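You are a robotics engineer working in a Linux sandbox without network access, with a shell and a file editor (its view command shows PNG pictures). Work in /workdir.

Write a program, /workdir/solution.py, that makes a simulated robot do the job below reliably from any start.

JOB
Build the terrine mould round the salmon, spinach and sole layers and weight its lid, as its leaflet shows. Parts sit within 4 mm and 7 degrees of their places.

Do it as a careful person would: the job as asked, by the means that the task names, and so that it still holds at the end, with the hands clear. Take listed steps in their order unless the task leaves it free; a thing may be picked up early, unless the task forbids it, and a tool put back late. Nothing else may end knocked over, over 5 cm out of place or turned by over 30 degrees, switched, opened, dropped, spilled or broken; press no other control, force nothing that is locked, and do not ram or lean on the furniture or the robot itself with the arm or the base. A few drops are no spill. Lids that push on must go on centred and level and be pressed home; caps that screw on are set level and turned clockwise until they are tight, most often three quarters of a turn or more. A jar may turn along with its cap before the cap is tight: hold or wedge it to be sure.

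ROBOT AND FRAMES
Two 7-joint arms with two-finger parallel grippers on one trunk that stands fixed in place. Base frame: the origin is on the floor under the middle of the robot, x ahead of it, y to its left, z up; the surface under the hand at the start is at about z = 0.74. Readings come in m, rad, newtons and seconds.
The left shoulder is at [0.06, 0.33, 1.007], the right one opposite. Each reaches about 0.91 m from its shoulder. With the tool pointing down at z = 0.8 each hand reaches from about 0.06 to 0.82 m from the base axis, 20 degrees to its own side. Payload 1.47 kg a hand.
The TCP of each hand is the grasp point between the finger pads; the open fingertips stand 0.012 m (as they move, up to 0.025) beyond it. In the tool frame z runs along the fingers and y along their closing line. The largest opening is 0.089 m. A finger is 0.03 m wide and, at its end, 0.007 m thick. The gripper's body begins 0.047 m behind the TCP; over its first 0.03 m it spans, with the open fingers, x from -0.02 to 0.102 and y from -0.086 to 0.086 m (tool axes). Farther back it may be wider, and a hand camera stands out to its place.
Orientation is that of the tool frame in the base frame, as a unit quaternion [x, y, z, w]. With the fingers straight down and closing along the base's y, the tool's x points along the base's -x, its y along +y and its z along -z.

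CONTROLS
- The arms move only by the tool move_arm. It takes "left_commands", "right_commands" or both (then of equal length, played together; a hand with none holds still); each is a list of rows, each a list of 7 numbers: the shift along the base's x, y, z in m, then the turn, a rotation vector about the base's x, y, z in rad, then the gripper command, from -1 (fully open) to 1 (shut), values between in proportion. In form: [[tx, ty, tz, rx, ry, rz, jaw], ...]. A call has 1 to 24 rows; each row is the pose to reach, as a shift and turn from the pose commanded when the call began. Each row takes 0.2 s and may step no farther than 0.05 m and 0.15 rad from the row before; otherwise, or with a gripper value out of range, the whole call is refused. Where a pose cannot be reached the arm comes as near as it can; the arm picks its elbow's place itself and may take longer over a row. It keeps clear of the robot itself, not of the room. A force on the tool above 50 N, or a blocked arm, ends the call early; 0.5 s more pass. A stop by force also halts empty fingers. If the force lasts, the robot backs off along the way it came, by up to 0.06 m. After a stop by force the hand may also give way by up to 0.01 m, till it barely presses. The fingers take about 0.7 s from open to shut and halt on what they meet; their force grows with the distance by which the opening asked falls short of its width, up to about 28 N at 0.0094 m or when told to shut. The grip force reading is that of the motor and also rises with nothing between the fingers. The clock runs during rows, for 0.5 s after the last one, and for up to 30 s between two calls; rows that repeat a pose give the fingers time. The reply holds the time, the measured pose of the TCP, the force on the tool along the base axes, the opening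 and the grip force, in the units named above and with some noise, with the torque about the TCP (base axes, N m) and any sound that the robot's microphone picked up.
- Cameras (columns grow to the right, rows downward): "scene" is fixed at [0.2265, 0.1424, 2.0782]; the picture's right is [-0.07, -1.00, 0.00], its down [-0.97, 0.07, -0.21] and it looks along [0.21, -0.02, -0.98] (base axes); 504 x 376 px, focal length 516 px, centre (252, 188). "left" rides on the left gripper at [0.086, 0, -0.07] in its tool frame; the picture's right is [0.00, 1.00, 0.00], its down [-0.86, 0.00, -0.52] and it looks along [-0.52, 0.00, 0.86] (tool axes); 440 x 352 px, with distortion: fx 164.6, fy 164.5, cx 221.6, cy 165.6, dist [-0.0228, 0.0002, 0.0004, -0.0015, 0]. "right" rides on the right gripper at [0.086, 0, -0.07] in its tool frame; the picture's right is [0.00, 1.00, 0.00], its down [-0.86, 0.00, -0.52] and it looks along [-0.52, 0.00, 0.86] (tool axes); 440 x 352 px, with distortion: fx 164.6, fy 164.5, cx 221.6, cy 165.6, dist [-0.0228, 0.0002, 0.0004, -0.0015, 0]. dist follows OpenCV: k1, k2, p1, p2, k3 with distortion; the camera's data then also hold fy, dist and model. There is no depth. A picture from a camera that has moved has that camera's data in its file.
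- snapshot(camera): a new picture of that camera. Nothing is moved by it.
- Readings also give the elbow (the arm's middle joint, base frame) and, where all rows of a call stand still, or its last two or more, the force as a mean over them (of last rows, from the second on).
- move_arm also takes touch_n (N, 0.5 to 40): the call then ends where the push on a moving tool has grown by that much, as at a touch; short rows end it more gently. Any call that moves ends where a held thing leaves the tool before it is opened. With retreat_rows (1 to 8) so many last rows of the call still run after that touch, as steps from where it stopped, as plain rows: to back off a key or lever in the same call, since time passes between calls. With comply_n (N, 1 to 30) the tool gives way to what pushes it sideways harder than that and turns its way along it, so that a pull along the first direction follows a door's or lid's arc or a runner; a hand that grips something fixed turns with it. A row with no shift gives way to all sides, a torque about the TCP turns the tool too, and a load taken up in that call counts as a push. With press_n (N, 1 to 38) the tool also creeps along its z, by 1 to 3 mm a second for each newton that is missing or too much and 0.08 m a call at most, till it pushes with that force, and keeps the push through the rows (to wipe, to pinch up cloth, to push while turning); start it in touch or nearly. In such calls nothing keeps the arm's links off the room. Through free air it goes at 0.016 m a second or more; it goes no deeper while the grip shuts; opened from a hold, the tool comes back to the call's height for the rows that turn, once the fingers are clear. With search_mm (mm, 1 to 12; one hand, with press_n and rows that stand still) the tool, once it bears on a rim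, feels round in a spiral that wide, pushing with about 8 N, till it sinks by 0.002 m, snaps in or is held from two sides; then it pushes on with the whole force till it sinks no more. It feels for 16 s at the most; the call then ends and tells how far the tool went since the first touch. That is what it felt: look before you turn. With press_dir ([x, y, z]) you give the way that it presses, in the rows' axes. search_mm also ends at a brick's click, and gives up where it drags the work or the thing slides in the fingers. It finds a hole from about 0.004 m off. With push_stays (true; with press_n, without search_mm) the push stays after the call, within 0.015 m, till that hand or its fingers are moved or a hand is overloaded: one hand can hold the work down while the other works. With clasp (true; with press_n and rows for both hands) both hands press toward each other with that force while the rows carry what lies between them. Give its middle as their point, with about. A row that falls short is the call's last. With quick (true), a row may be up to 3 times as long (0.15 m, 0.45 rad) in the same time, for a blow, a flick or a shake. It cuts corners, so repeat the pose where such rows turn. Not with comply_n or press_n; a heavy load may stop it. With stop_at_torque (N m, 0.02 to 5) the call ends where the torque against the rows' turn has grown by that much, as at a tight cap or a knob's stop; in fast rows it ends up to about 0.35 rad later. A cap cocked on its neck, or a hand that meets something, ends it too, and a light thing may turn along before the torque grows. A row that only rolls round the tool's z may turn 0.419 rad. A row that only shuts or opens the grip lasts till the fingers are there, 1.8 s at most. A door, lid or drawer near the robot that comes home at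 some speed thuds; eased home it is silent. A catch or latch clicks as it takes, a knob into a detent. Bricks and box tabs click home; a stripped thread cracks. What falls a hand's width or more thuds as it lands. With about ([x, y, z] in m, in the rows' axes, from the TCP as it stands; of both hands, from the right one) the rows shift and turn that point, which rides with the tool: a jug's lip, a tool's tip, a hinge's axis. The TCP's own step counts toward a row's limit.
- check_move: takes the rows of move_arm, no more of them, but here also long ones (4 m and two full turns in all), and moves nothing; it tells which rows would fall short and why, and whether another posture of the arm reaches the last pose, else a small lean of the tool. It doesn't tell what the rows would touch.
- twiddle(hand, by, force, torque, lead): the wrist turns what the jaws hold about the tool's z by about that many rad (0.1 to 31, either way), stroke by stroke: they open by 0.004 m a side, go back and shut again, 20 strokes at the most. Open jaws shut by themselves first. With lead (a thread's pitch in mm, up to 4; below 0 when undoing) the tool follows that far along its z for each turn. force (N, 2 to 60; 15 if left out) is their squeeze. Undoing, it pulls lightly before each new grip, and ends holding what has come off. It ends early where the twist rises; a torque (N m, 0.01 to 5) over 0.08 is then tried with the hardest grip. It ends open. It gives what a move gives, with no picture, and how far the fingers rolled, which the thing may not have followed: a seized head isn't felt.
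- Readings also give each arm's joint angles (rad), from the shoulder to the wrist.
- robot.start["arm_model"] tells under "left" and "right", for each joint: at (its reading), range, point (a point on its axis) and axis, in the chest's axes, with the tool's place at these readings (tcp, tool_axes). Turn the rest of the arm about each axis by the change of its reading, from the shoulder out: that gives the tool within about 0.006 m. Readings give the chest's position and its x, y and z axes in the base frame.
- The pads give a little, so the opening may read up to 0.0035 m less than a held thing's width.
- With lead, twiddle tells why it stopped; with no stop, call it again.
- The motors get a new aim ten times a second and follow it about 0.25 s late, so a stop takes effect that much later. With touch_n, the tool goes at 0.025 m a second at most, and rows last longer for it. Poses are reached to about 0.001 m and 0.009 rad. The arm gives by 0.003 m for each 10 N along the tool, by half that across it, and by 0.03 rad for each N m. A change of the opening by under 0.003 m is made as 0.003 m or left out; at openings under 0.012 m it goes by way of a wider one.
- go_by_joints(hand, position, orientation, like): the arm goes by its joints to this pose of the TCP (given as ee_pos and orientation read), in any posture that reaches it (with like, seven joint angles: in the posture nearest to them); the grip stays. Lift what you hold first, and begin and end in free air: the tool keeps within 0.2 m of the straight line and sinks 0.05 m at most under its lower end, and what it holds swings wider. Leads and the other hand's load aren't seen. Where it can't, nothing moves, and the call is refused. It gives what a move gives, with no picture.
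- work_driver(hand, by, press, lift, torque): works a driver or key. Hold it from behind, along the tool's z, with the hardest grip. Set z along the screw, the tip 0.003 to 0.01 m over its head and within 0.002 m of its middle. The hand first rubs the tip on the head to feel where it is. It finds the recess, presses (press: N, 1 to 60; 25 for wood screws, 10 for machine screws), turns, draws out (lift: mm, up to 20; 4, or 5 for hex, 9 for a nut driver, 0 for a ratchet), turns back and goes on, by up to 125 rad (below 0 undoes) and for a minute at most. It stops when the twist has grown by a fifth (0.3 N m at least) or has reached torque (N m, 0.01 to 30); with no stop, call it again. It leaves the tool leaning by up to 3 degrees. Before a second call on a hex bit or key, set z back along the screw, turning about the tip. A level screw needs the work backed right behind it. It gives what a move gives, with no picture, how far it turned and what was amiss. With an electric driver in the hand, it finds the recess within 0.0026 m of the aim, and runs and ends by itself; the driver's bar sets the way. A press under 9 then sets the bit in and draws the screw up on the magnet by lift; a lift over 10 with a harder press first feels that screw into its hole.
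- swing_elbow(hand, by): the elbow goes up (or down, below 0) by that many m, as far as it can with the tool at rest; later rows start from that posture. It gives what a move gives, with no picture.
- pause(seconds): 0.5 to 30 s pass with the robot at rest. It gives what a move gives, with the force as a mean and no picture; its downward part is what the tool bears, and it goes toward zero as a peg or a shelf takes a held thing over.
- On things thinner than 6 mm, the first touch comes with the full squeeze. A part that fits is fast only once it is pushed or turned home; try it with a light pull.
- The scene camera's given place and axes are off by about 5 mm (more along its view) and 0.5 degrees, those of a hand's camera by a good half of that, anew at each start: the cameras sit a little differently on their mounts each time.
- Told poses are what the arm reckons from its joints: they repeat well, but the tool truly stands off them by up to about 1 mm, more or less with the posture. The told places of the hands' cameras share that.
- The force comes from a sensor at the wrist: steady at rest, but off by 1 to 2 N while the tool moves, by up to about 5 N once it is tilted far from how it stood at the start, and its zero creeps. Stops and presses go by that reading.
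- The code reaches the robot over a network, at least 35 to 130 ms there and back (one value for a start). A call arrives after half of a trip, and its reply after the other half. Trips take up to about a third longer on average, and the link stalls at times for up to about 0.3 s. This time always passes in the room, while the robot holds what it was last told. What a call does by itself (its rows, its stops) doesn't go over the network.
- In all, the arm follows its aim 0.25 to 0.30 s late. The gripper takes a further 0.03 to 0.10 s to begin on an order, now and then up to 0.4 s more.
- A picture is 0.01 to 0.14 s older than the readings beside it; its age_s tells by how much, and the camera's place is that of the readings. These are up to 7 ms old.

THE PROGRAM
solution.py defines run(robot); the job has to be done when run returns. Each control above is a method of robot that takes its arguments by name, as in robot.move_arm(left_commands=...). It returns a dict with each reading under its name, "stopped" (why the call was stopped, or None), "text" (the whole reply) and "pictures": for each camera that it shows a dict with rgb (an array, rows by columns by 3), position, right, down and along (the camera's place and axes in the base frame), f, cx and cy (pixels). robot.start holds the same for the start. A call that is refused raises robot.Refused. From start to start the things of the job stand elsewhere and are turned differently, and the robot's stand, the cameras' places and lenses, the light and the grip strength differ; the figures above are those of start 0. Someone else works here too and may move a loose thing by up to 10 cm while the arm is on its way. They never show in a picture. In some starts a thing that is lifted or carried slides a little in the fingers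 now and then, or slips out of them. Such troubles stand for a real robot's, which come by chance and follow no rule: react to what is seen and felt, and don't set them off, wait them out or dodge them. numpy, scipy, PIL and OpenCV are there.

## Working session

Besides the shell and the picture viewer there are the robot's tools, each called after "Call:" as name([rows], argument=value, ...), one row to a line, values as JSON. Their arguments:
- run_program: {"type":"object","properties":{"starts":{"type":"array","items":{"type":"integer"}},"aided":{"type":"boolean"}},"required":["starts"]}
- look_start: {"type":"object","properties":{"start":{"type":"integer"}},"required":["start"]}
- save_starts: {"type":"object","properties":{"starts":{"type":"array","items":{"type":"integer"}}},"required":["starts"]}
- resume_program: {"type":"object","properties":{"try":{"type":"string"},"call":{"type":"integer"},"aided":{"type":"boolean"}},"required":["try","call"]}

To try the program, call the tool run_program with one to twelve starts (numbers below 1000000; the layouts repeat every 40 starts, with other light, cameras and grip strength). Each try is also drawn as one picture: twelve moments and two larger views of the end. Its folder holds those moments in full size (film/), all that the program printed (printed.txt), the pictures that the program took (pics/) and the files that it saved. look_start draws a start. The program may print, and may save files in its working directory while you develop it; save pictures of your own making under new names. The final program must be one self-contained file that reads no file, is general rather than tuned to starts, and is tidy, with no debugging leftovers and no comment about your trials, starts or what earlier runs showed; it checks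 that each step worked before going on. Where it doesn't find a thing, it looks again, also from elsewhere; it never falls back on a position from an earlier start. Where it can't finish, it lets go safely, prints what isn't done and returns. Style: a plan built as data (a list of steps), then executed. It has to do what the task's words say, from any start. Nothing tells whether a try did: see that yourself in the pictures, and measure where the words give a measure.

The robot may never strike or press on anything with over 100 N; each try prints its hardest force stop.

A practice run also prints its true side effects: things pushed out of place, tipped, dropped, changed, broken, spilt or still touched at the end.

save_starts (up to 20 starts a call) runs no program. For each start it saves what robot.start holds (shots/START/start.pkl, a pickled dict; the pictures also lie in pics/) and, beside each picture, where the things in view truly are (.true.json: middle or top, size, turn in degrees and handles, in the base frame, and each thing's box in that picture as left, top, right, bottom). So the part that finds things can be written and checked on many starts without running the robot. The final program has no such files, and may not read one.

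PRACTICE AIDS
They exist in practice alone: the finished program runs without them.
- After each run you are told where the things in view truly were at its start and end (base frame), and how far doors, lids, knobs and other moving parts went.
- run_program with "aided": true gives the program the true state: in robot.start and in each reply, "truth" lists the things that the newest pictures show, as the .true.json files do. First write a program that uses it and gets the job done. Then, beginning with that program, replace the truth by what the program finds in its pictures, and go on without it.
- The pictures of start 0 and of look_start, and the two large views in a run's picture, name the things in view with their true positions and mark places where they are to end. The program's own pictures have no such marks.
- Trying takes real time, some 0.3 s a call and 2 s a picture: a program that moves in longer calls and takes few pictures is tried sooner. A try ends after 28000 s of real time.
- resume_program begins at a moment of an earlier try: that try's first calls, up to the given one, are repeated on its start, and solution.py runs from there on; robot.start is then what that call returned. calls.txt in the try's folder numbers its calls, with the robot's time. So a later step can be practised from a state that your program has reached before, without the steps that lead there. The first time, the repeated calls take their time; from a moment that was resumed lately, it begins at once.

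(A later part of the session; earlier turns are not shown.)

```bash
cd /workdir && ls && wc -l src/*.py && diff -r src src_042 | head -300
```

```text
b1.py
b2.py
b3.py
ba.pkl
ba.py
build.py
c1.py
c2.pkl
c2.py
c3.py
d1.py
d10.py
d2.py
d3.py
d4.py
d5.pkl
d5.py
d6.pkl
d6.py
d7.py
d8.py
d9.py
dev.py
dims.py
dr.py
e1.py
e2.py
ev.py
explore_lib.py
ik.py
lf.py
lg.py
lint.py
m1.py
mont.py
mv.py
o1
o2
par1.pkl
par2.pkl
pics
q1.py
q10.py
q11.py
q12.py
q13.py
q14.py
q15.py
q2.py
q3.py
q4.py
q5.py
q6.py
q7.py
q8.py
q9.py
replay.py
runs
s1.py
shots
solution.py
src
src_015
src_016
src_019
src_022
src_026
src_029
src_039
src_042
start0
sub.py
t1.py
t10.py
t11.py
t12.py
t2.py
t3.py
t4.py
t5.py
t6.py
t7.py
t8.py
t9.py
tab.py
v
w1.py
w2.py
w3.py
w4.py
x_dent.py
x_drops.py
x_inject.py
x_over.py
x_profile.py
x_resume.py
  175 src/a_geometry.py
  120 src/b_parts.py
  216 src/c_vision.py
  135 src/d_arm.py
  162 src/e_grips.py
  504 src/f_job.py
   34 src/z_dev.py
 1346 total
diff -r src/a_geometry.py src_042/a_geometry.py
89,91d88
<     def grown(self, margin):
<         return Shape((normals, offsets + margin, corners) for normals, offsets, corners in self.solids)
< 
diff -r src/e_grips.py src_042/e_grips.py
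13,14c13
<     disturbed: bool = False    # whether it may rest askew
<     handled: bool = False      # whether it has been in the fingers
---
>     disturbed: bool = False
diff -r src/f_job.py src_042/f_job.py
32c32
<     """Falls from 1 as a thing floats, sinks into the counter or into others, or, lying flat, borrows their edges."""
---
>     """Falls from 1 as a thing sinks into the counter or into others, or, lying flat, borrows their edges."""
34,35d33
<     if heights.min() > TABLE + 30 and others.distance(places).min() > 8:
<         return 0.0
52d49
<         self.first_views, self.first_parts = [], Shape()   # the counter as it was at the start
112,115c109
<                 worth = score ** 0.25 * plausibility(apply(pose, kind.shape.places), screen)
<                 if thing.handled and share * worth > best[0]:
<                     share -= self.old_edges(kind, pose)
<                 merit = share * worth - doubt
---
>                 merit = share * score ** 0.25 * plausibility(apply(pose, kind.shape.places), screen) - doubt
121,126d114
<     def old_edges(self, kind, pose):
<         """The share of a match's edges, beyond chance, that were there at the start and so belong to something else."""
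<         _, share = fit(kind.shape, pose, self.first_views, self.first_parts, (1, 1, 1, 0.01, 0.01, 0.01))
<         LOG('  old', round(share, 2))  # DEV
<         return max(share - 0.25, 0)
< 
157d144
<         self.first_views, self.first_parts = views, self.screen().grown(5)
169,170c156
<         stack = max(other.shape.places[:, 2].max() for other in self.built() if other.kind in (BASE, *LAYERS))
<         heights = {TABLE, TABLE + 9, TABLE + 18, kind.foot, stack, self.mould().places[:, 2].max()}
---
>         heights = {TABLE, TABLE + 9, TABLE + 18, kind.foot, self.mould().places[:, 2].max()}
172c158
<         askew = [rest for tilt in ((0.3, 0, 0), (0, 0.3, 0)) for rest in rests(kind, [TABLE, TABLE + 9, stack], tilt)]
---
>         askew = [rest for tilt in ((0.3, 0, 0), (0, 0.3, 0)) for rest in rests(kind, [TABLE, TABLE + 9], tilt)]
183c169
<             score, pose = far if far[0] > max(score + 0.1, 0.45) else (score, pose)
---
>             score, pose = far if far[0] > score + 0.1 else (score, pose)
304d289
<         thing.handled = True
```

```bash
cd /workdir && cat src/a_geometry.py src/b_parts.py
```

```text
"""Builds the terrine mould as its leaflet shows. Lengths are in mm, angles in rad."""
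import contextlib
import functools
import heapq
import itertools
import math
from dataclasses import dataclass, replace

import cv2
import numpy as np
from scipy.spatial.transform import Rotation

TABLE = 740.0   # height of the counter
HIGH = 945.0    # an empty hand travels at this height
WIDEST = 88.8   # opening of the fingers
SQUARE = math.pi / 2
DOWN = np.diag([-1.0, 1.0, -1.0, 1.0])


# ---------------------------------------------------------------- frames and shapes

def frame(shift=(0, 0, 0), turn=(0, 0, 0)):
    result = np.eye(4)
    result[:3, :3] = Rotation.from_rotvec(turn).as_matrix()
    result[:3, 3] = shift
    return result


def level(x=0.0, y=0.0, z=0.0, yaw=0.0):
    return frame((x, y, z), (0, 0, yaw))


def inverse(pose):
    return np.linalg.inv(pose)


def apply(pose, points):
    return points @ pose[:3, :3].T + pose[:3, 3]


def turn_of(matrix):
    return Rotation.from_matrix(matrix[:3, :3]).as_rotvec()


def heading(pose):
    return math.atan2(pose[1, 0], pose[0, 0])


def raised(pose, height):
    return level(z=height) @ pose


def between(start, end, share):
    step = inverse(start) @ end
    return start @ frame(step[:3, 3] * share, turn_of(step) * share)


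def wrapped(angle, period=2 * math.pi):
    return (angle + period / 2) % period - period / 2


def unit(vectors):
    return vectors / (np.linalg.norm(vectors, axis=-1, keepdims=True) + 1e-9)


def dot(a, b):
    return (a * b).sum(-1)


class Shape:
    """Convex solids (face normals, face offsets, corners) and points along their edges.

    An edge point is a place, the piece of edge it stands for, the normals of its two faces and its rounding.
    """

    def __init__(self, solids=(), places=np.zeros((0, 3)), ways=np.zeros((0, 3, 3)), roundings=np.zeros(0)):
        self.solids, self.places, self.ways, self.roundings = list(solids), places, ways, roundings

    def __add__(self, other):
        return Shape(self.solids + other.solids, np.concatenate([self.places, other.places]),
                     np.concatenate([self.ways, other.ways]), np.concatenate([self.roundings, other.roundings]))

    def at(self, pose):
        turn, shift = pose[:3, :3], pose[:3, 3]
        solids = [(normals @ turn.T, offsets + normals @ turn.T @ shift, apply(pose, corners))
                  for normals, offsets, corners in self.solids]
        return Shape(solids, apply(pose, self.places), self.ways @ turn.T, self.roundings)

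    def grown(self, margin):
        return Shape((normals, offsets + margin, corners) for normals, offsets, corners in self.solids)

    @property
    def middle(self):
        return (self.places.min(0) + self.places.max(0)) / 2

    def distance(self, points):
        result = np.full(len(points), 1e3)
        for normals, offsets, _ in self.solids:
            result = np.minimum(result, (points @ normals.T - offsets).max(1))
        return result

    def hides(self, points, eye, margin):
        hidden = np.zeros(len(points), bool)
        for normals, offsets, _ in self.solids:
            room = offsets + margin - points @ normals.T
            rate = (eye - points) @ normals.T + 1e-9
            enter = np.where(rate < 0, room / rate, 0).max(1)
            leave = np.where(rate > 0, room / rate, 1).min(1)
            hidden |= np.maximum(enter, 0) < leave
        return hidden

    def outline(self, eye, soft=False):
        """The edge points that face the eye: where they appear, and their pieces of edge. Soft adds rounded creases."""
        along, one, two = self.ways.transpose(1, 0, 2)
        facing_one, facing_two = dot(eye - self.places, one), dot(eye - self.places, two)
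        contour = facing_one * facing_two < 0
        crease = (facing_one > 0) & (facing_two > 0) & (dot(one, two) < 0.5) & (soft | (self.roundings < 1.5))
        keep = (contour | crease) & ~self.hides(self.places, eye, -0.05)
        bulge = unit(one * np.where(contour, abs(facing_two), 1)[:, None]
                     + two * np.where(contour, abs(facing_one), 1)[:, None])
        places = self.places + self.roundings[:, None] * (bulge - one - two)
        return places[keep], along[keep]


def prism(ring, foot, top, rounding):
    """An upright solid over a ring of corners given anticlockwise."""
    up = np.array([0.0, 0.0, 1.0])
    low, high = (np.c_[ring, np.full(len(ring), z)] for z in (foot, top))
    sides = unit(np.cross(np.roll(low, -1, 0) - low, up))
    places, ways, roundings = [], [], []
    for k in range(len(ring)):
        for start, end, one, two in ((low[k - 1], low[k], sides[k - 1], -up), (high[k - 1], high[k], sides[k - 1], up),
                                     (low[k], high[k], sides[k - 1], sides[k])):
            length = np.linalg.norm(end - start)
            count = max(round(length / 4), round(1.4 * math.sqrt(length))) if one @ sides[k] < 0.5 else round(length / 4 + 0.5)
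            places += [start + (end - start) * (i + 0.5) / count for i in range(count)]
            ways += [[(end - start) / max(count, 1), one, two]] * count
            roundings += [rounding if one @ two < 0.5 else 0.0] * count
    solid = np.vstack([sides, up, -up]), np.r_[dot(sides, low), top, -foot], np.vstack([low, high])
    return Shape([solid], np.array(places), np.array(ways), np.array(roundings))


def box(x, y, half_x, half_y, foot, top, rounding=0.4):
    return prism(np.array([(1, 1), (-1, 1), (-1, -1), (1, -1)]) * (half_x, half_y) + (x, y), foot, top, rounding)


def cylinder(x, y, radius, foot, top, sides=24):
    angles = np.arange(sides) * 2 * math.pi / sides
    ring = np.c_[np.cos(angles), np.sin(angles)] * radius / math.cos(math.pi / sides)
    return prism(ring + (x, y), foot, top, 0.4)


def union(shapes):
    return sum(shapes, Shape())


def pair(shape):
    return shape + shape.at(level(yaw=math.pi))


def fingertip(opening):
    """How far the fingertips stand beyond the TCP."""
    return math.sqrt(55 ** 2 - (opening / 2 - 8.93) ** 2) - 30.04


def fingers(opening):
    """The fingers in the tool frame."""
    half, tip = opening / 2, fingertip(opening)
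    return pair(box(0, half + 3.5, 15, 3.5, tip - 42, tip) + box(0, half + 10.3, 8, 3.3, tip - 42, tip - 9)
                + box(0, half + 13, 15, 9, tip - 56, tip - 40) + box(0, half + 21, 12, 13, -47, min(tip - 56, -46)))


CAMERA_MOUNT = frame((86.2, 0, -70), (0, -0.5435, 0)) @ level(yaw=SQUARE)
HAND_BODY = box(41, 0, 61, 86, -110, -47) + box(0, 0, 45, 55, -260, -77)


# ---------------------------------------------------------------- the parts and the plan

@dataclass(frozen=True, eq=False)
class Hold:
    """A way to take a part between the pads."""
    face: np.ndarray      # on the part: top and middle of the gripped faces, z up, y along the closing line
    width: float
    depth: float          # how far the fingertips reach down from there
    room: float = 20.0    # how much wider the fingers are as they come
    squeeze: float = 0.0  # the opening asked
    cost: float = 0.0
    short: float = 0.0    # how far over its seat the part has to be let go
    feel: bool = False    # whether the fingertips go on down to what the part lies on
    lean: float = 0.0     # how far the fingers come in askew, and so tip the part as they shut
    shove: float = 0.0    # how far a finger may push aside what lies next to the part


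@dataclass(frozen=True, eq=False)
class Kind:
    name: str
    shape: Shape          # the origin is the middle of its foot
    colour: tuple         # log of red/green, blue/green and brightness against the counter; then their spreads
    holds: tuple = ()
    foot: float = TABLE   # height of what it stands on at first
    turns: int = 2        # in how many turns about its z it looks the same
    sketch: Shape = None  # the edges to search for, where they differ from the shape's
    held: Shape = None    # its shape in the fingers, where that differs
    falls: tuple = ()     # the turns about its x in which it may lie, other than upright
    rescues: tuple = ()   # holds by which one hand takes it from there and offers it to the other


def sideways(x, y, z, yaw=0.0):
    """The faces for holds from either side of a part."""
    return [frame((x, y * side, z), (-side * SQUARE, 0, 0)) @ level(yaw=yaw) for side in (1, -1)]


def layer(name, colour):
    holds = tuple(Hold(level(z=17), 48, depth, room, 44.5, cost + more, shove=shove)
                  for depth, cost in ((14.5, 0), (10.5, 2), (7.5, 4))
                  for room, shove, more in ((13, 0, 0), (8, 0, 0.6), (4.5, 0, 1.2), (2.5, 0, 2), (2.5, 3, 8)))
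    return Kind(name, box(0, 0, 68, 24, 0, 17, rounding=2.2), colour, holds, TABLE + 4,
                held=box(0, 0, 68, 23.3, 0, 17, rounding=2.2))


CREAM, STEEL = (0, -0.03, 0.2, 0.06, 0.07, 0.25), (0, 0, 0.2, 0.08, 0.1, 0.6)
ANY_COLOUR = (0, 0, 0, 1, 1, 2)
SALMON = layer("salmon layer", (0.36, -0.29, -0.15, 0.15, 0.13, 0.3))
SPINACH = layer("spinach layer", (-0.22, -0.37, -0.78, 0.12, 0.15, 0.35))
SOLE = layer("sole layer", CREAM)
BASE = Kind("base", box(0, 0, 105, 50, 0, 8) + box(0, 0, 68, 26.4, 8, 18) + pair(box(0, 36.5, 62, 4.5, 8, 18))
            + pair(box(96, 0, 4, 41, 8, 18)), CREAM)
RIBS = pair(union(box(x, y, 1.5, 2, 0, 74) for x in (70.2, 78.8) for y in (-4, 4)))
LONG_WALL = Kind("long wall", box(0, 0, 91, 2, 0, 74) + RIBS, STEEL,
                 tuple(Hold(level(x, z=74), 4, depth, cost=abs(x) / 8 + cost, short=depth - 11)
                       for x in (0, -25, 25, -45, 45) for depth, cost in ((17, 0), (11, 20))),
                 TABLE + 8, sketch=box(0, 0, 91, 2, 0, 74), falls=(SQUARE / 2, SQUARE),
                 rescues=tuple(Hold(face, 74, depth, 14, cost=cost, feel=depth < 7) for x in (-45, -25, 0, 25, 45)
                               for face in sideways(x, 2, 37) for depth, cost in ((12, 0), (6, 2))))
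END_WALL = Kind("end wall", box(0, 0, 26, 2, 0, 74), STEEL,
                (Hold(level(z=74), 4, 23, short=12), Hold(level(z=74), 4, 11, cost=20),
                 Hold(level(z=74, yaw=SQUARE), 52, 15, 10, cost=7, short=16.5),
                 *(Hold(level(x, z=74), 4, 15, cost=22, short=16) for x in (-14, 14))),
                TABLE + 8, falls=(SQUARE / 2, SQUARE),
                rescues=tuple(Hold(face, width, depth, 9, cost=cost + more, feel=depth < 8)
                              for width, cost, place in
                              [(52, abs(z - 37) / 12, (0, 2, z, SQUARE)) for z in (-2, 8, 22, 37, 52, 66, 76)]
                              + [(74, abs(x) / 7, (x, 2, 37)) for x in (-28, -20, 20, 28)]
                              for face in sideways(*place) for depth, more in ((12, 0), (7, 2), (3.6, 5))))
CLAMP = Kind("clamp", box(0, 0, 39, 6, 22.5, 34, rounding=1.2) + pair(box(35.5, 0, 3.5, 2, 0, 22.5)),
             (-0.27, 0.38, -0.45, 0.14, 0.17, 0.35),
             (*(Hold(level(z=34), 12, depth, cost=cost + 60 * abs(lean), lean=lean)
                for depth, cost in ((21, 0), (14, 3)) for lean in (0, -0.08, 0.08, -0.16, 0.16)),
              Hold(level(z=34, yaw=SQUARE), 78, 18, 10.8, cost=7),
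              *(Hold(level(x, z=34), 12, 10, cost=12) for x in (-20, 20))),
             falls=(SQUARE, math.pi),
             rescues=(*(Hold(face, 78, 10, 10.8) for face in sideways(0, 6, 24, SQUARE)),
                      *(Hold(face, 11.5, 8, 12, cost=3) for x in (-14, 14) for face in sideways(x, 6, 28.25)),
                      Hold(DOWN @ level(yaw=SQUARE), 78, 19, 10.8),
                      *(Hold(level(x, z=22.5) @ DOWN, 12, 8, 12, cost=3) for x in (-14, 14))))
LID = Kind("lid", box(0, 0, 66.5, 25, 0, 10) + box(0, 0, 4, 15, 10, 38) + pair(cylinder(37.5, 0, 4, 10, 30, 12)), CREAM,
           (Hold(level(z=38, yaw=SQUARE), 8, 24),))
WEIGHT = Kind("weight", cylinder(0, 0, 19, 0, 30), (0, 0.03, -1.1, 0.08, 0.08, 0.4),
              tuple(Hold(level(z=30, yaw=k * math.pi / 8), 38, depth, 16, cost=cost)
                    for k in range(8) for depth, cost in ((23, 0), (16, 3), (9, 8))),
              turns=16, falls=(SQUARE,),
              rescues=tuple(Hold(face, width, depth, 14, cost=cost) for width, yaw, depth, cost in
                            ((30, 0, 27, 0), (38, SQUARE, 27, 0), (30, 0, 14, 3)) for face in sideways(0, 19, 15, yaw)))
RACK_SLOTS = ((LONG_WALL, level(0, 24, 8)), (LONG_WALL, level(0, 72, 8)),
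              (END_WALL, level(45, -24, 8)), (END_WALL, level(-45, -24, 8)))
RACK = Kind("rack", box(0, 0, 100, 95, 0, 8) + union(box(x, y, 12, 9.5, 8, 20) for x in (-45, 45) for y in (-24, 24, 72))
            + union(box(x, -72, 42, 9.5, 8, 20) for x in (-53, 53)), (0.18, -0.27, -0.5, 0.07, 0.09, 0.3), turns=1,
            sketch=box(0, 0, 100, 95, 0, 8) + union((kind.sketch or kind.shape).at(slot) for kind, slot in RACK_SLOTS))
TRAY = Kind("tray", box(0, 0, 90, 125, 0, 4) + pair(box(88, 0, 2, 125, 4, 9) + box(0, 123, 86, 2, 4, 9)),
            (-0.15, 0.25, -0.9, 0.15, 0.2, 0.4), sketch=box(0, 0, 90, 125, 0, 9))


@dataclass(frozen=True, eq=False)
class Step:
    kind: Kind
    places: tuple                  # on the base
    entries: tuple = ()            # heights over its place at which the part meets a narrow opening
    guides: Kind = None            # the parts that form that opening
    tolerance: tuple = (2.5, 2.5, 2.0, 0.05)   # along its x, y and z, and its turn
    sidle: tuple = (level(),)      # offsets from its place: the first for the way down, the others before the last entry


LAYERS = (SALMON, SPINACH, SOLE)
# A long wall comes down clear of the layers; then its rib hooks round their ends and draws them into line.
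HOOK = (level(3, 2.5), level(3, 0.2, yaw=-0.031), level(-0.5, 0.2, yaw=-0.031))
PLAN = [
    Step(SALMON, (level(z=18),), tolerance=(1.5, 1.2, 2.5, 0.02)),
    Step(SPINACH, (level(z=35),), tolerance=(1.5, 1.2, 2.5, 0.02)),
    Step(SOLE, (level(z=52),), tolerance=(1.5, 1.2, 2.5, 0.02)),
    Step(LONG_WALL, (level(0, 29.1, 8), level(0, -29.1, 8, math.pi)), entries=(61, 10), tolerance=(2, 2, 2, 0.028), sidle=HOOK),
    Step(END_WALL, (level(74.5, 0, 8, SQUARE), level(-74.5, 0, 8, SQUARE)), entries=(74,), guides=LONG_WALL),
    Step(CLAMP, (level(74.5, 0, 60, SQUARE), level(-74.5, 0, 60, SQUARE)), entries=(22,), guides=LONG_WALL),
    Step(LID, (level(z=69),), entries=(25, 13), guides=LONG_WALL),
    Step(WEIGHT, (level(37.5, 0, 79), level(-37.5, 0, 79)), entries=(20,), guides=LID),
]
```

```bash
cd /workdir && cat src/c_vision.py src/d_arm.py
```

```text
# ---------------------------------------------------------------- seeing

def camera_pose(picture):
    pose = np.eye(4)
    axes = np.array([picture["right"], picture["down"], picture["along"]]).T
    pose[:3, :3] = Rotation.from_matrix(axes).as_matrix()
    pose[:3, 3] = np.array(picture["position"]) * 1000
    return pose


def sample(image, pixels):
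    pixels = pixels.astype(np.float32)
    return cv2.remap(image, pixels[..., 0], pixels[..., 1], cv2.INTER_LINEAR)


class View:
    """A picture from a hand's camera."""

    def __init__(self, picture, arm):
        self.lens, self.arm = picture, arm
        self.tool = camera_pose(picture) @ inverse(CAMERA_MOUNT)
        self.image = picture["rgb"].astype(np.float32)
        smooth = cv2.GaussianBlur(self.image, (0, 0), 0.5)
        self.slopes = [cv2.Scharr(smooth, -1, 1 - axis, axis, scale=1 / 32) for axis in (0, 1)]
        self.clear = np.zeros(self.image.shape[:2], np.uint8)
        self.clear[3:284, 3:-3] = 1
        for _, _, corners in fingers(arm.opening).solids:
            hull = cv2.convexHull(self.project(apply(self.tool, corners)).round().astype(np.int32))
            cv2.fillConvexPoly(self.clear, hull, 0)
        self.clear = cv2.erode(self.clear, np.ones((3, 3), np.uint8))

    @property
    def camera(self):
        return self.tool @ self.arm.mount

    def project(self, points):
        x, y, depth = np.moveaxis(apply(inverse(self.camera), points), -1, 0)
        x, y = x / np.maximum(depth, 1e-3), y / np.maximum(depth, 1e-3)
        k1, k2, p1, p2, k3 = self.lens["dist"]
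        square = np.minimum(x * x + y * y, 5.0)
        scale = 1 + square * (k1 + square * (k2 + square * k3))
        u = self.lens["f"] * (x * scale + 2 * p1 * x * y + p2 * (square + 2 * x * x)) + self.lens["cx"] - 0.5
        v = self.lens["fy"] * (y * scale + p1 * (square + 2 * y * y) + 2 * p2 * x * y) + self.lens["cy"] - 0.5
        return np.where((square < 5.0)[..., None], np.stack([u, v], -1), -100.0)

    def shows(self, pixels):
        column, row = np.moveaxis(pixels.round().astype(int), -1, 0)
        return self.clear[np.clip(row, 0, self.clear.shape[0] - 1), np.clip(column, 0, self.clear.shape[1] - 1)] > 0

    def likeness(self, colour):
        """Per pixel, how near it comes to a colour that is given against that of the counter."""
        logs = np.log(self.image + 12)
        tints = np.dstack([logs[..., 0] - logs[..., 1], logs[..., 2] - logs[..., 1], logs.mean(2)])
        seen = tints[self.clear > 0]
        counter = np.median(seen[seen[:, 2] > np.median(seen[:, 2])], axis=0)
        misses = (tints - counter - colour[:3]) / colour[3:]
        return np.exp(-0.5 * dot(misses, misses)).astype(np.float32)

    def profiles(self, shape, others, offsets, soft=False):
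        """For each edge point in sight: its place, its weight, the pixels it crosses per mm, and the contrast across it."""
        eye = self.camera[:3, 3]
        places, pieces = shape.outline(eye, soft)
        pixels = self.project(places)
        tangent = self.project(places + pieces / 2) - self.project(places - pieces / 2)
        length = np.linalg.norm(tangent, axis=1)
        keep = self.shows(pixels) & (length > 0.3) & ~others.hides(places, eye, 0.3)
        places, pixels, tangent, weights = places[keep], pixels[keep], unit(tangent[keep]), np.minimum(length[keep] / 2, 1)
        if not len(places):
            return places, weights, places, np.zeros((0, len(offsets)))
        normal = tangent[:, ::-1] * (-1, 1)
        rates = np.stack([dot(self.project(places + step) - pixels, normal) * 10 for step in np.eye(3) / 10], 1)
        line = pixels[:, None] + normal[:, None] * offsets[:, None]
        dx, dy = (sum(sample(slope, line + k * tangent[:, None]) for k in (-0.8, 0, 0.8)) / 3 for slope in self.slopes)
        across, beside = (np.linalg.norm(dx * way[:, :1, None] + dy * way[:, 1:, None], axis=2) for way in (normal, tangent))
        return places, weights, rates, np.maximum(across - 0.5 * beside, 0) * self.shows(line)


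def leverage(places, rates, pivot):
    """Pixels crossed per shift along, and turn about, the axes of the pivot."""
    return np.hstack([rates @ pivot[:3, :3], np.cross(places - pivot[:3, 3], rates) @ pivot[:3, :3]])


def sweep(lever, weights, contrast, offsets, now, reach):
    """The step, in spreads, that lays most edge points on edges of the picture."""
    telling = weights * np.sqrt(dot(lever @ np.linalg.inv(lever.T @ lever + 30 * np.eye(len(now))), lever))
    worth = contrast / (contrast + 5) * (telling / telling.mean())[:, None]
    rows = np.arange(len(lever))

    def best(steps):
        columns = np.clip(((steps @ lever.T - offsets[0]) / (offsets[1] - offsets[0])).round(), 0, len(offsets) - 1)
        return steps[np.argmax(worth[rows, columns.astype(int)].mean(1) - 0.004 * dot(now + steps, now + steps))]

    step = best(np.random.default_rng(0).normal(size=(2500, lever.shape[1])) * reach * np.linspace(0, 1, 2500)[:, None] ** 0.4)
    for way in list(np.linalg.eigh(lever.T @ lever)[1].T[::-1]) * 2:
        step = best(step + np.sinh(np.linspace(-3, 3, 101))[:, None] * reach / 5 * way)
    return step


def refine(lever, weights, contrast, offsets, now, radius):
    """A robust least-squares step, in spreads, toward the nearest edges; and the share of points that lie on one."""
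    left, middle, right = contrast[:, :-2], contrast[:, 1:-1], contrast[:, 2:]
    peaks = np.where((middle > left) & (middle >= right), middle * np.exp(-2 * (offsets[1:-1] / radius) ** 2), 0)
    rows, columns = np.arange(len(lever)), peaks.argmax(1)
    left, middle, right = left[rows, columns], middle[rows, columns], right[rows, columns]
    miss = offsets[columns + 1] + (offsets[1] - offsets[0]) / 2 * (left - right) / np.minimum(left + right - 2 * middle, -1e-6)
    trust = np.clip((middle - 2) / 8, 0, 1) * (peaks.max(1) > 0.1)
    step = np.zeros(lever.shape[1])
    for _ in range(6):
        pull = weights * trust / (1 + ((miss - lever @ step) / (0.3 * radius)) ** 2) ** 2
        step = np.linalg.solve(lever.T @ (lever * pull[:, None]) + np.eye(len(step)), lever.T @ (pull * miss) - now)
    return step, np.average((trust > 0.1) & (abs(miss - lever @ step) < 0.8), weights=weights)


def fit(shape, pose, views, others, spread, mount_spread=None):
    """Lays the shape's edges on those of the pictures. Returns its pose and the share of edge points seen.

    The spread tells how far the pose may be off along and about level axes through the middle of its foot.
    With mount_spread, the place of the camera on its hand is corrected too.
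    """
    pivot = level(*apply(pose, shape.middle)[:2], apply(pose, shape.places)[:, 2].min(), heading(pose))
    spreads = np.r_[spread, () if mount_spread is None else mount_spread]
    now, found, share = np.zeros(len(spreads)), pose, 0.0
    for reach, radius in ((1.0, 30), (0.4, 12), (0, 3), (0, 2), (0, 2)):
        offsets = np.arange(-radius - 1, radius + 1.1, 0.5)
        parts = []
        for view in views:
            places, weights, rates, contrast = view.profiles(shape.at(found), others, offsets, soft=reach > 0)
            lever = np.hstack([leverage(places, rates, pivot), -leverage(places, rates, view.camera)])
            parts.append((lever[:, :len(spreads)] * spreads, weights, contrast))
        edges = [np.concatenate(values) for values in zip(*parts)]
        if len(edges[0]) < 12:
            return pose, 0.0
        if reach:
            step = sweep(*edges, offsets, now, reach)
        else:
            step, share = refine(*edges, offsets, now, radius)
        now += step
        found = pivot @ frame(*(now * spreads)[:6].reshape(2, 3)) @ inverse(pivot) @ pose
        if mount_spread is not None:
            views[0].arm.mount = views[0].arm.mount @ frame(*(step * spreads)[6:].reshape(2, 3))
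    return found, share


def best_fit(shape, poses, views, others, spread):
    return max((fit(shape, pose, views, others, spread) for pose in poses), key=lambda match: match[1])


def slide_scores(shape, pose, view, others, drops):
    """How well the picture shows the shape lower than the pose by each of these lengths."""
    scores = []
    for drop in drops:
        _, weights, rates, contrast = view.profiles(shape.at(raised(pose, -drop)), others, np.array([-0.4, 0, 0.4, -1.6, 1.6]))
        peak = np.maximum(contrast[:, :3].max(1) - contrast[:, 3:].mean(1), 0)
        telling = weights * np.minimum(abs(rates[:, 2]), 0.5) ** 2
        scores.append((telling * peak / (peak + 4)).sum() / (telling.sum() + 0.5))
    return np.array(scores)


def plan_maps(views, likenesses, ground):
    """The pictures laid on a level grid: edge direction (cosine and sine of twice its angle) and likeness of colour."""
    total, weights = 0.0, 0.02
    for view, likeness in zip(views, likenesses):
        pixels = view.project(ground)
        flat = cv2.GaussianBlur(np.log(sample(view.image, pixels) + 30), (0, 0), 0.6)
        dx, dy = (cv2.Scharr(flat, -1, axis, 1 - axis, scale=1 / 32) for axis in (0, 1))
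        power = dot(dx, dx) + dot(dy, dy) + 0.025 ** 2
        maps = np.dstack([(dot(dx, dx) - dot(dy, dy)) / power, 2 * dot(dx, dy) / power, sample(likeness, pixels)])
        rays = view.camera[:3, 3] - ground
        weight = cv2.erode(view.shows(pixels).astype(np.uint8), np.ones((3, 3))) * (rays[..., 2] ** 2 / dot(rays, rays)) ** 2
        total, weights = total + maps * weight[..., None], weights + weight[..., None]
    maps = cv2.GaussianBlur((total / weights).astype(np.float32), (0, 0), 0.7)
    maps[..., :2] -= 0.7 * cv2.GaussianBlur(maps, (0, 0), 5)[..., :2]
    return maps.transpose(2, 0, 1).copy()


def search(kind, rest, views, area, taken):
    """Yields (score, pose), best first, where the area (x from, x to, y from, y to) looks like the thing from above."""
    shape = (kind.sketch or kind.shape).at(rest)
    upper = shape.ways[:, 1:, 2].max(1) > 0.1
    tops = Shape(shape.solids, shape.places[upper], shape.ways[upper], shape.roundings[upper])
    places, along = tops.outline(np.array([0, 0, 1e5]))
    places, along = (values[::len(places) // 60 or 1] for values in (places, unit(along)))
    cell, span = 2.0, np.linalg.norm(places[:, :2], axis=1).max()
    border, inset = math.ceil(span / cell), 0.85 if span > 120 else 0.6
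    xs, ys = (np.arange(area[k] - border * cell, area[k + 1] + border * cell, cell) for k in (0, 2))
    grid = np.stack(np.meshgrid(xs, ys, indexing="ij"), -1)
    likenesses = [view.likeness(kind.colour) for view in views]
    heights, crosswise = (places[:, 2] / 4).round(), (abs(along[:, 1]) > 0.7).astype(int)
    maps = {z: plan_maps(views, likenesses, np.dstack([grid, np.full(grid.shape[:2], places[heights == z, 2].mean())]))
            for z in set(heights)}
    spots = grid[border:-border, border:-border]
    best, best_yaw = np.zeros((2, *spots.shape[:2]))

    def shifted(layer, place):
        i, j = (border + round(value / cell) for value in place[:2])
        return layer[i:i + len(spots), j:j + spots.shape[1]]

    for yaw in np.arange(0, 2 * math.pi / (kind.turns if rest[2, 2] > 0.999 else 1), 5 / span):
        edges, colour = np.zeros((2, *best.shape), np.float32), np.zeros(best.shape, np.float32)
        for place, way, z, group in zip(apply(level(yaw=yaw), places), along, heights, crosswise):
            twice = 2 * (math.atan2(way[1], way[0]) + yaw)
            edges[group] -= math.cos(twice) * shifted(maps[z][0], place) + math.sin(twice) * shifted(maps[z][1], place)
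            colour += shifted(maps[z][2], place * inset)
        weaker = (edges / np.bincount(crosswise)[:, None, None].astype(np.float32)).min(0)
        score = (edges.sum(0) / len(places) + weaker) / 2 * np.sqrt(colour / len(places))
        best_yaw[score > best] = yaw
        best = np.maximum(best, score)
    spots, best, best_yaw = spots.reshape(-1, 2), best.ravel(), best_yaw.ravel()
    for z in np.linspace(shape.places[:, 2].min() + 3, shape.places[:, 2].max() - 3, 3):
        best[taken.distance(np.c_[spots, np.full(len(spots), z)]) < 2] = 0
    while best.max() > 0:
        k = best.argmax()
        yield best[k], level(*spots[k], 0, best_yaw[k]) @ rest
        best[np.linalg.norm(spots - spots[k], axis=1) < 25] = 0


# ---------------------------------------------------------------- the arms

class Trouble(Exception):
    """Something went wrong, or is not as it was seen."""


class Arm:
    def __init__(self, robot, name):
        self.robot, self.name, self.side = robot, name, 1 if name == "left" else -1
        self.shoulder = np.array(robot.start["chest position"]) * 1000 + (60, 330 * self.side, 0)
        self.mount = CAMERA_MOUNT
        self.bias = np.zeros(3)   # what the readings lack against the camera's data
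        self.asked = WIDEST
        self.read(robot.start)
        self.aimed = self.pose    # the pose commanded, which the rows of a call count from

    def read(self, reply):
        self.pose = frame(np.array(reply[self.name + "_ee_pos"]) * 1000 + self.bias,
                          Rotation.from_quat(reply[self.name + "_orientation"]).as_rotvec())
        self.opening = reply[self.name + "_grip_width"] * 1000
        self.squeeze = reply[self.name + "_gripper_force"]
        self.force = np.array(reply[self.name + "_contact_force"])  # DEV
        self.reply = reply  # DEV

    def look(self):
        view = View(self.robot.snapshot(camera=self.name)["pictures"][self.name], self)
        LOG('  off', view.tool[:3, 3] - self.aimed[:3, 3], (turn_of(view.tool @ inverse(self.aimed)) * 1e3).round().astype(int))  # DEV
        self.bias = self.bias + (view.tool[:3, 3] - self.pose[:3, 3]) / 2
        self.pose, self.aimed = view.tool, between(self.aimed, view.tool, 0.75)
        return view

    def wrist(self, pose):
        return pose[:3, 3] - 246.8 * pose[:3, 2] - self.shoulder

    def slack(self, pose):
        """How much farther the arm could stretch."""
        wrist, axis = self.wrist(pose), pose[:3, 2]
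        return 649 - np.linalg.norm(wrist - 76 * unit(wrist - axis * (wrist @ axis)))

    def bearing(self, pose):
        x, y, _ = self.wrist(pose)
        return math.atan2(y, x)

    def roll(self, pose):
        """The last joint's angle, counted from the camera facing the shoulder; it cannot pass through zero."""
        return self.side * (math.atan2(-pose[0, 1], pose[1, 1]) - self.bearing(pose)) % (2 * math.pi)

    def within_reach(self, pose):
        while self.slack(pose) < 1.5:
            pose = level(*-unit(self.wrist(pose)[:2])) @ pose
        return pose

    def over(self, x, y, z, roll, lean=0.0):
        """A pose that points down, with the fingers leaning away from the shoulder by so much."""
        bearing = math.atan2(y - self.shoulder[1], x - self.shoulder[0])
        return self.within_reach(level(x, y, z, bearing) @ frame(turn=(0, -lean, 0)) @ level(yaw=self.side * roll) @ DOWN)

    def across(self, pose, height):
        """A pose that has the camera over the middle of a long thing, with its ends to the left and right."""
        poses = [level(*pose[:2, 3], height, heading(pose) + turn) @ DOWN @ level(-75) for turn in (SQUARE, -SQUARE)]
        return self.within_reach(min(poses, key=lambda pose: (not 0.4 < self.roll(pose) < 5.9, -self.slack(pose))))

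    def play(self, poses, touch=None):
        """Goes through the poses. Returns whether a touch ended the move."""
        for first in range(0, len(poses), 20):
            start, goals = self.aimed, poses[first:first + 20]
            rows = [[*(goal[:3, 3] - start[:3, 3]) / 1000, *turn_of(goal @ inverse(start)), 1 - 2 * self.asked / WIDEST]
                    for goal in goals]
            options = {self.name + "_commands": np.array(rows).tolist()} | ({"touch_n": touch} if touch else {})
            try:
                reply = self.robot.move_arm(**options)
            except self.robot.Refused as refusal:
                raise Trouble(f"a move of the {self.name} arm was refused: {refusal}") from refusal
            self.read(reply)
            LOG('  move', self.name[0], len(rows), goals[-1][:3, 3], 'err', self.pose[:3, 3] - goals[-1][:3, 3], (turn_of(self.pose @ inverse(goals[-1])) * 1e3).round().astype(int), 'F', self.force, 'w %.1f/%.1f' % (self.opening, self.squeeze), 't', reply['clock'], (reply['stopped'] or '')[:90].replace('the force on the tool changed by as much as was asked', 'TOUCH'), *re.findall('(?i)sound.*|heard.*|.*short.*', reply['text']))  # DEV
            touched = "as much as was asked" in (reply["stopped"] or "")
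            self.aimed = goals[-1]
            if touched:
                way = goals[-1][:3, 3] - start[:3, 3]
                self.aimed = between(start, goals[-1], (self.pose[:3, 3] - start[:3, 3]) @ way / (way @ way + 1e-6))
            elif reply["stopped"] or np.linalg.norm((self.pose - self.aimed) * (100, 100, 100, 1)) > 4:
                self.aimed = self.pose
            if reply["stopped"] and not touched:
                raise Trouble(f"the {self.name} arm was stopped: {reply['stopped']}")
            if touched:
                return True
        return False

    def move(self, goal, stride=35.0, touch=None):
        """Goes straight to the goal, turning the way that the last joint allows."""
        start = self.aimed
        swing = self.side * (self.roll(goal) - self.roll(start)) + self.bearing(goal) - self.bearing(start)
        swing = swing if np.linalg.norm(turn_of(goal @ inverse(start))) > 0.3 else 0.0
        lean = turn_of(level(yaw=-swing) @ goal @ inverse(start))
        shift = goal[:3, 3] - start[:3, 3]
        count = math.ceil(max(np.linalg.norm(shift) / stride, (abs(swing) + np.linalg.norm(lean)) / 0.12, 1))
        poses = []
        for share in np.arange(1, count + 1) / count:
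            pose = level(yaw=swing * share) @ frame(turn=lean * share) @ start
            pose[:3, 3] = start[:3, 3] + shift * share
            poses.append(self.within_reach(pose))
        return self.play(poses + poses[-1:], touch)

    def lift(self, height, stride):
        self.move(raised(self.aimed, height), stride)

    def rise(self, height, stride=25.0):
        if self.pose[2, 3] < height - 2:
            self.lift(height - self.pose[2, 3], stride)

    def travel(self, goal):
        """Takes the hand over everything to the goal, and the arm into its usual posture."""
        self.rise(HIGH)
        above = self.within_reach(raised(goal, max(HIGH - goal[2, 3], 0)))
        like = [-self.side * self.bearing(above), 0.2, 0, 1.9, 0, 1.2, self.roll(above) - math.pi]
        try:
            self.read(self.robot.go_by_joints(hand=self.name, position=(above[:3, 3] / 1000).tolist(),
                                              orientation=Rotation.from_matrix(above[:3, :3]).as_quat().tolist(), like=like))
            self.aimed = self.pose
            LOG('  joints', self.name[0], above[:3, 3], 'err', self.pose[:3, 3] - above[:3, 3], 'q', np.array(self.reply[self.name + '_joint angles']), 't', self.reply['clock'], self.reply['stopped'] or '')  # DEV
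        except self.robot.Refused:
            LOG('  REFUSED')  # DEV
            self.move(above)
        if goal[2, 3] < HIGH:
            self.move(goal)

    def set_opening(self, opening):
        self.asked = min(opening, WIDEST)
        self.play([self.aimed] * 2)

    def park(self):
        if np.linalg.norm(self.pose[:3, 3] - (360, 460 * self.side, 1000)) > 20:
            self.travel(self.over(360, 460 * self.side, 1000, 0.6))
```

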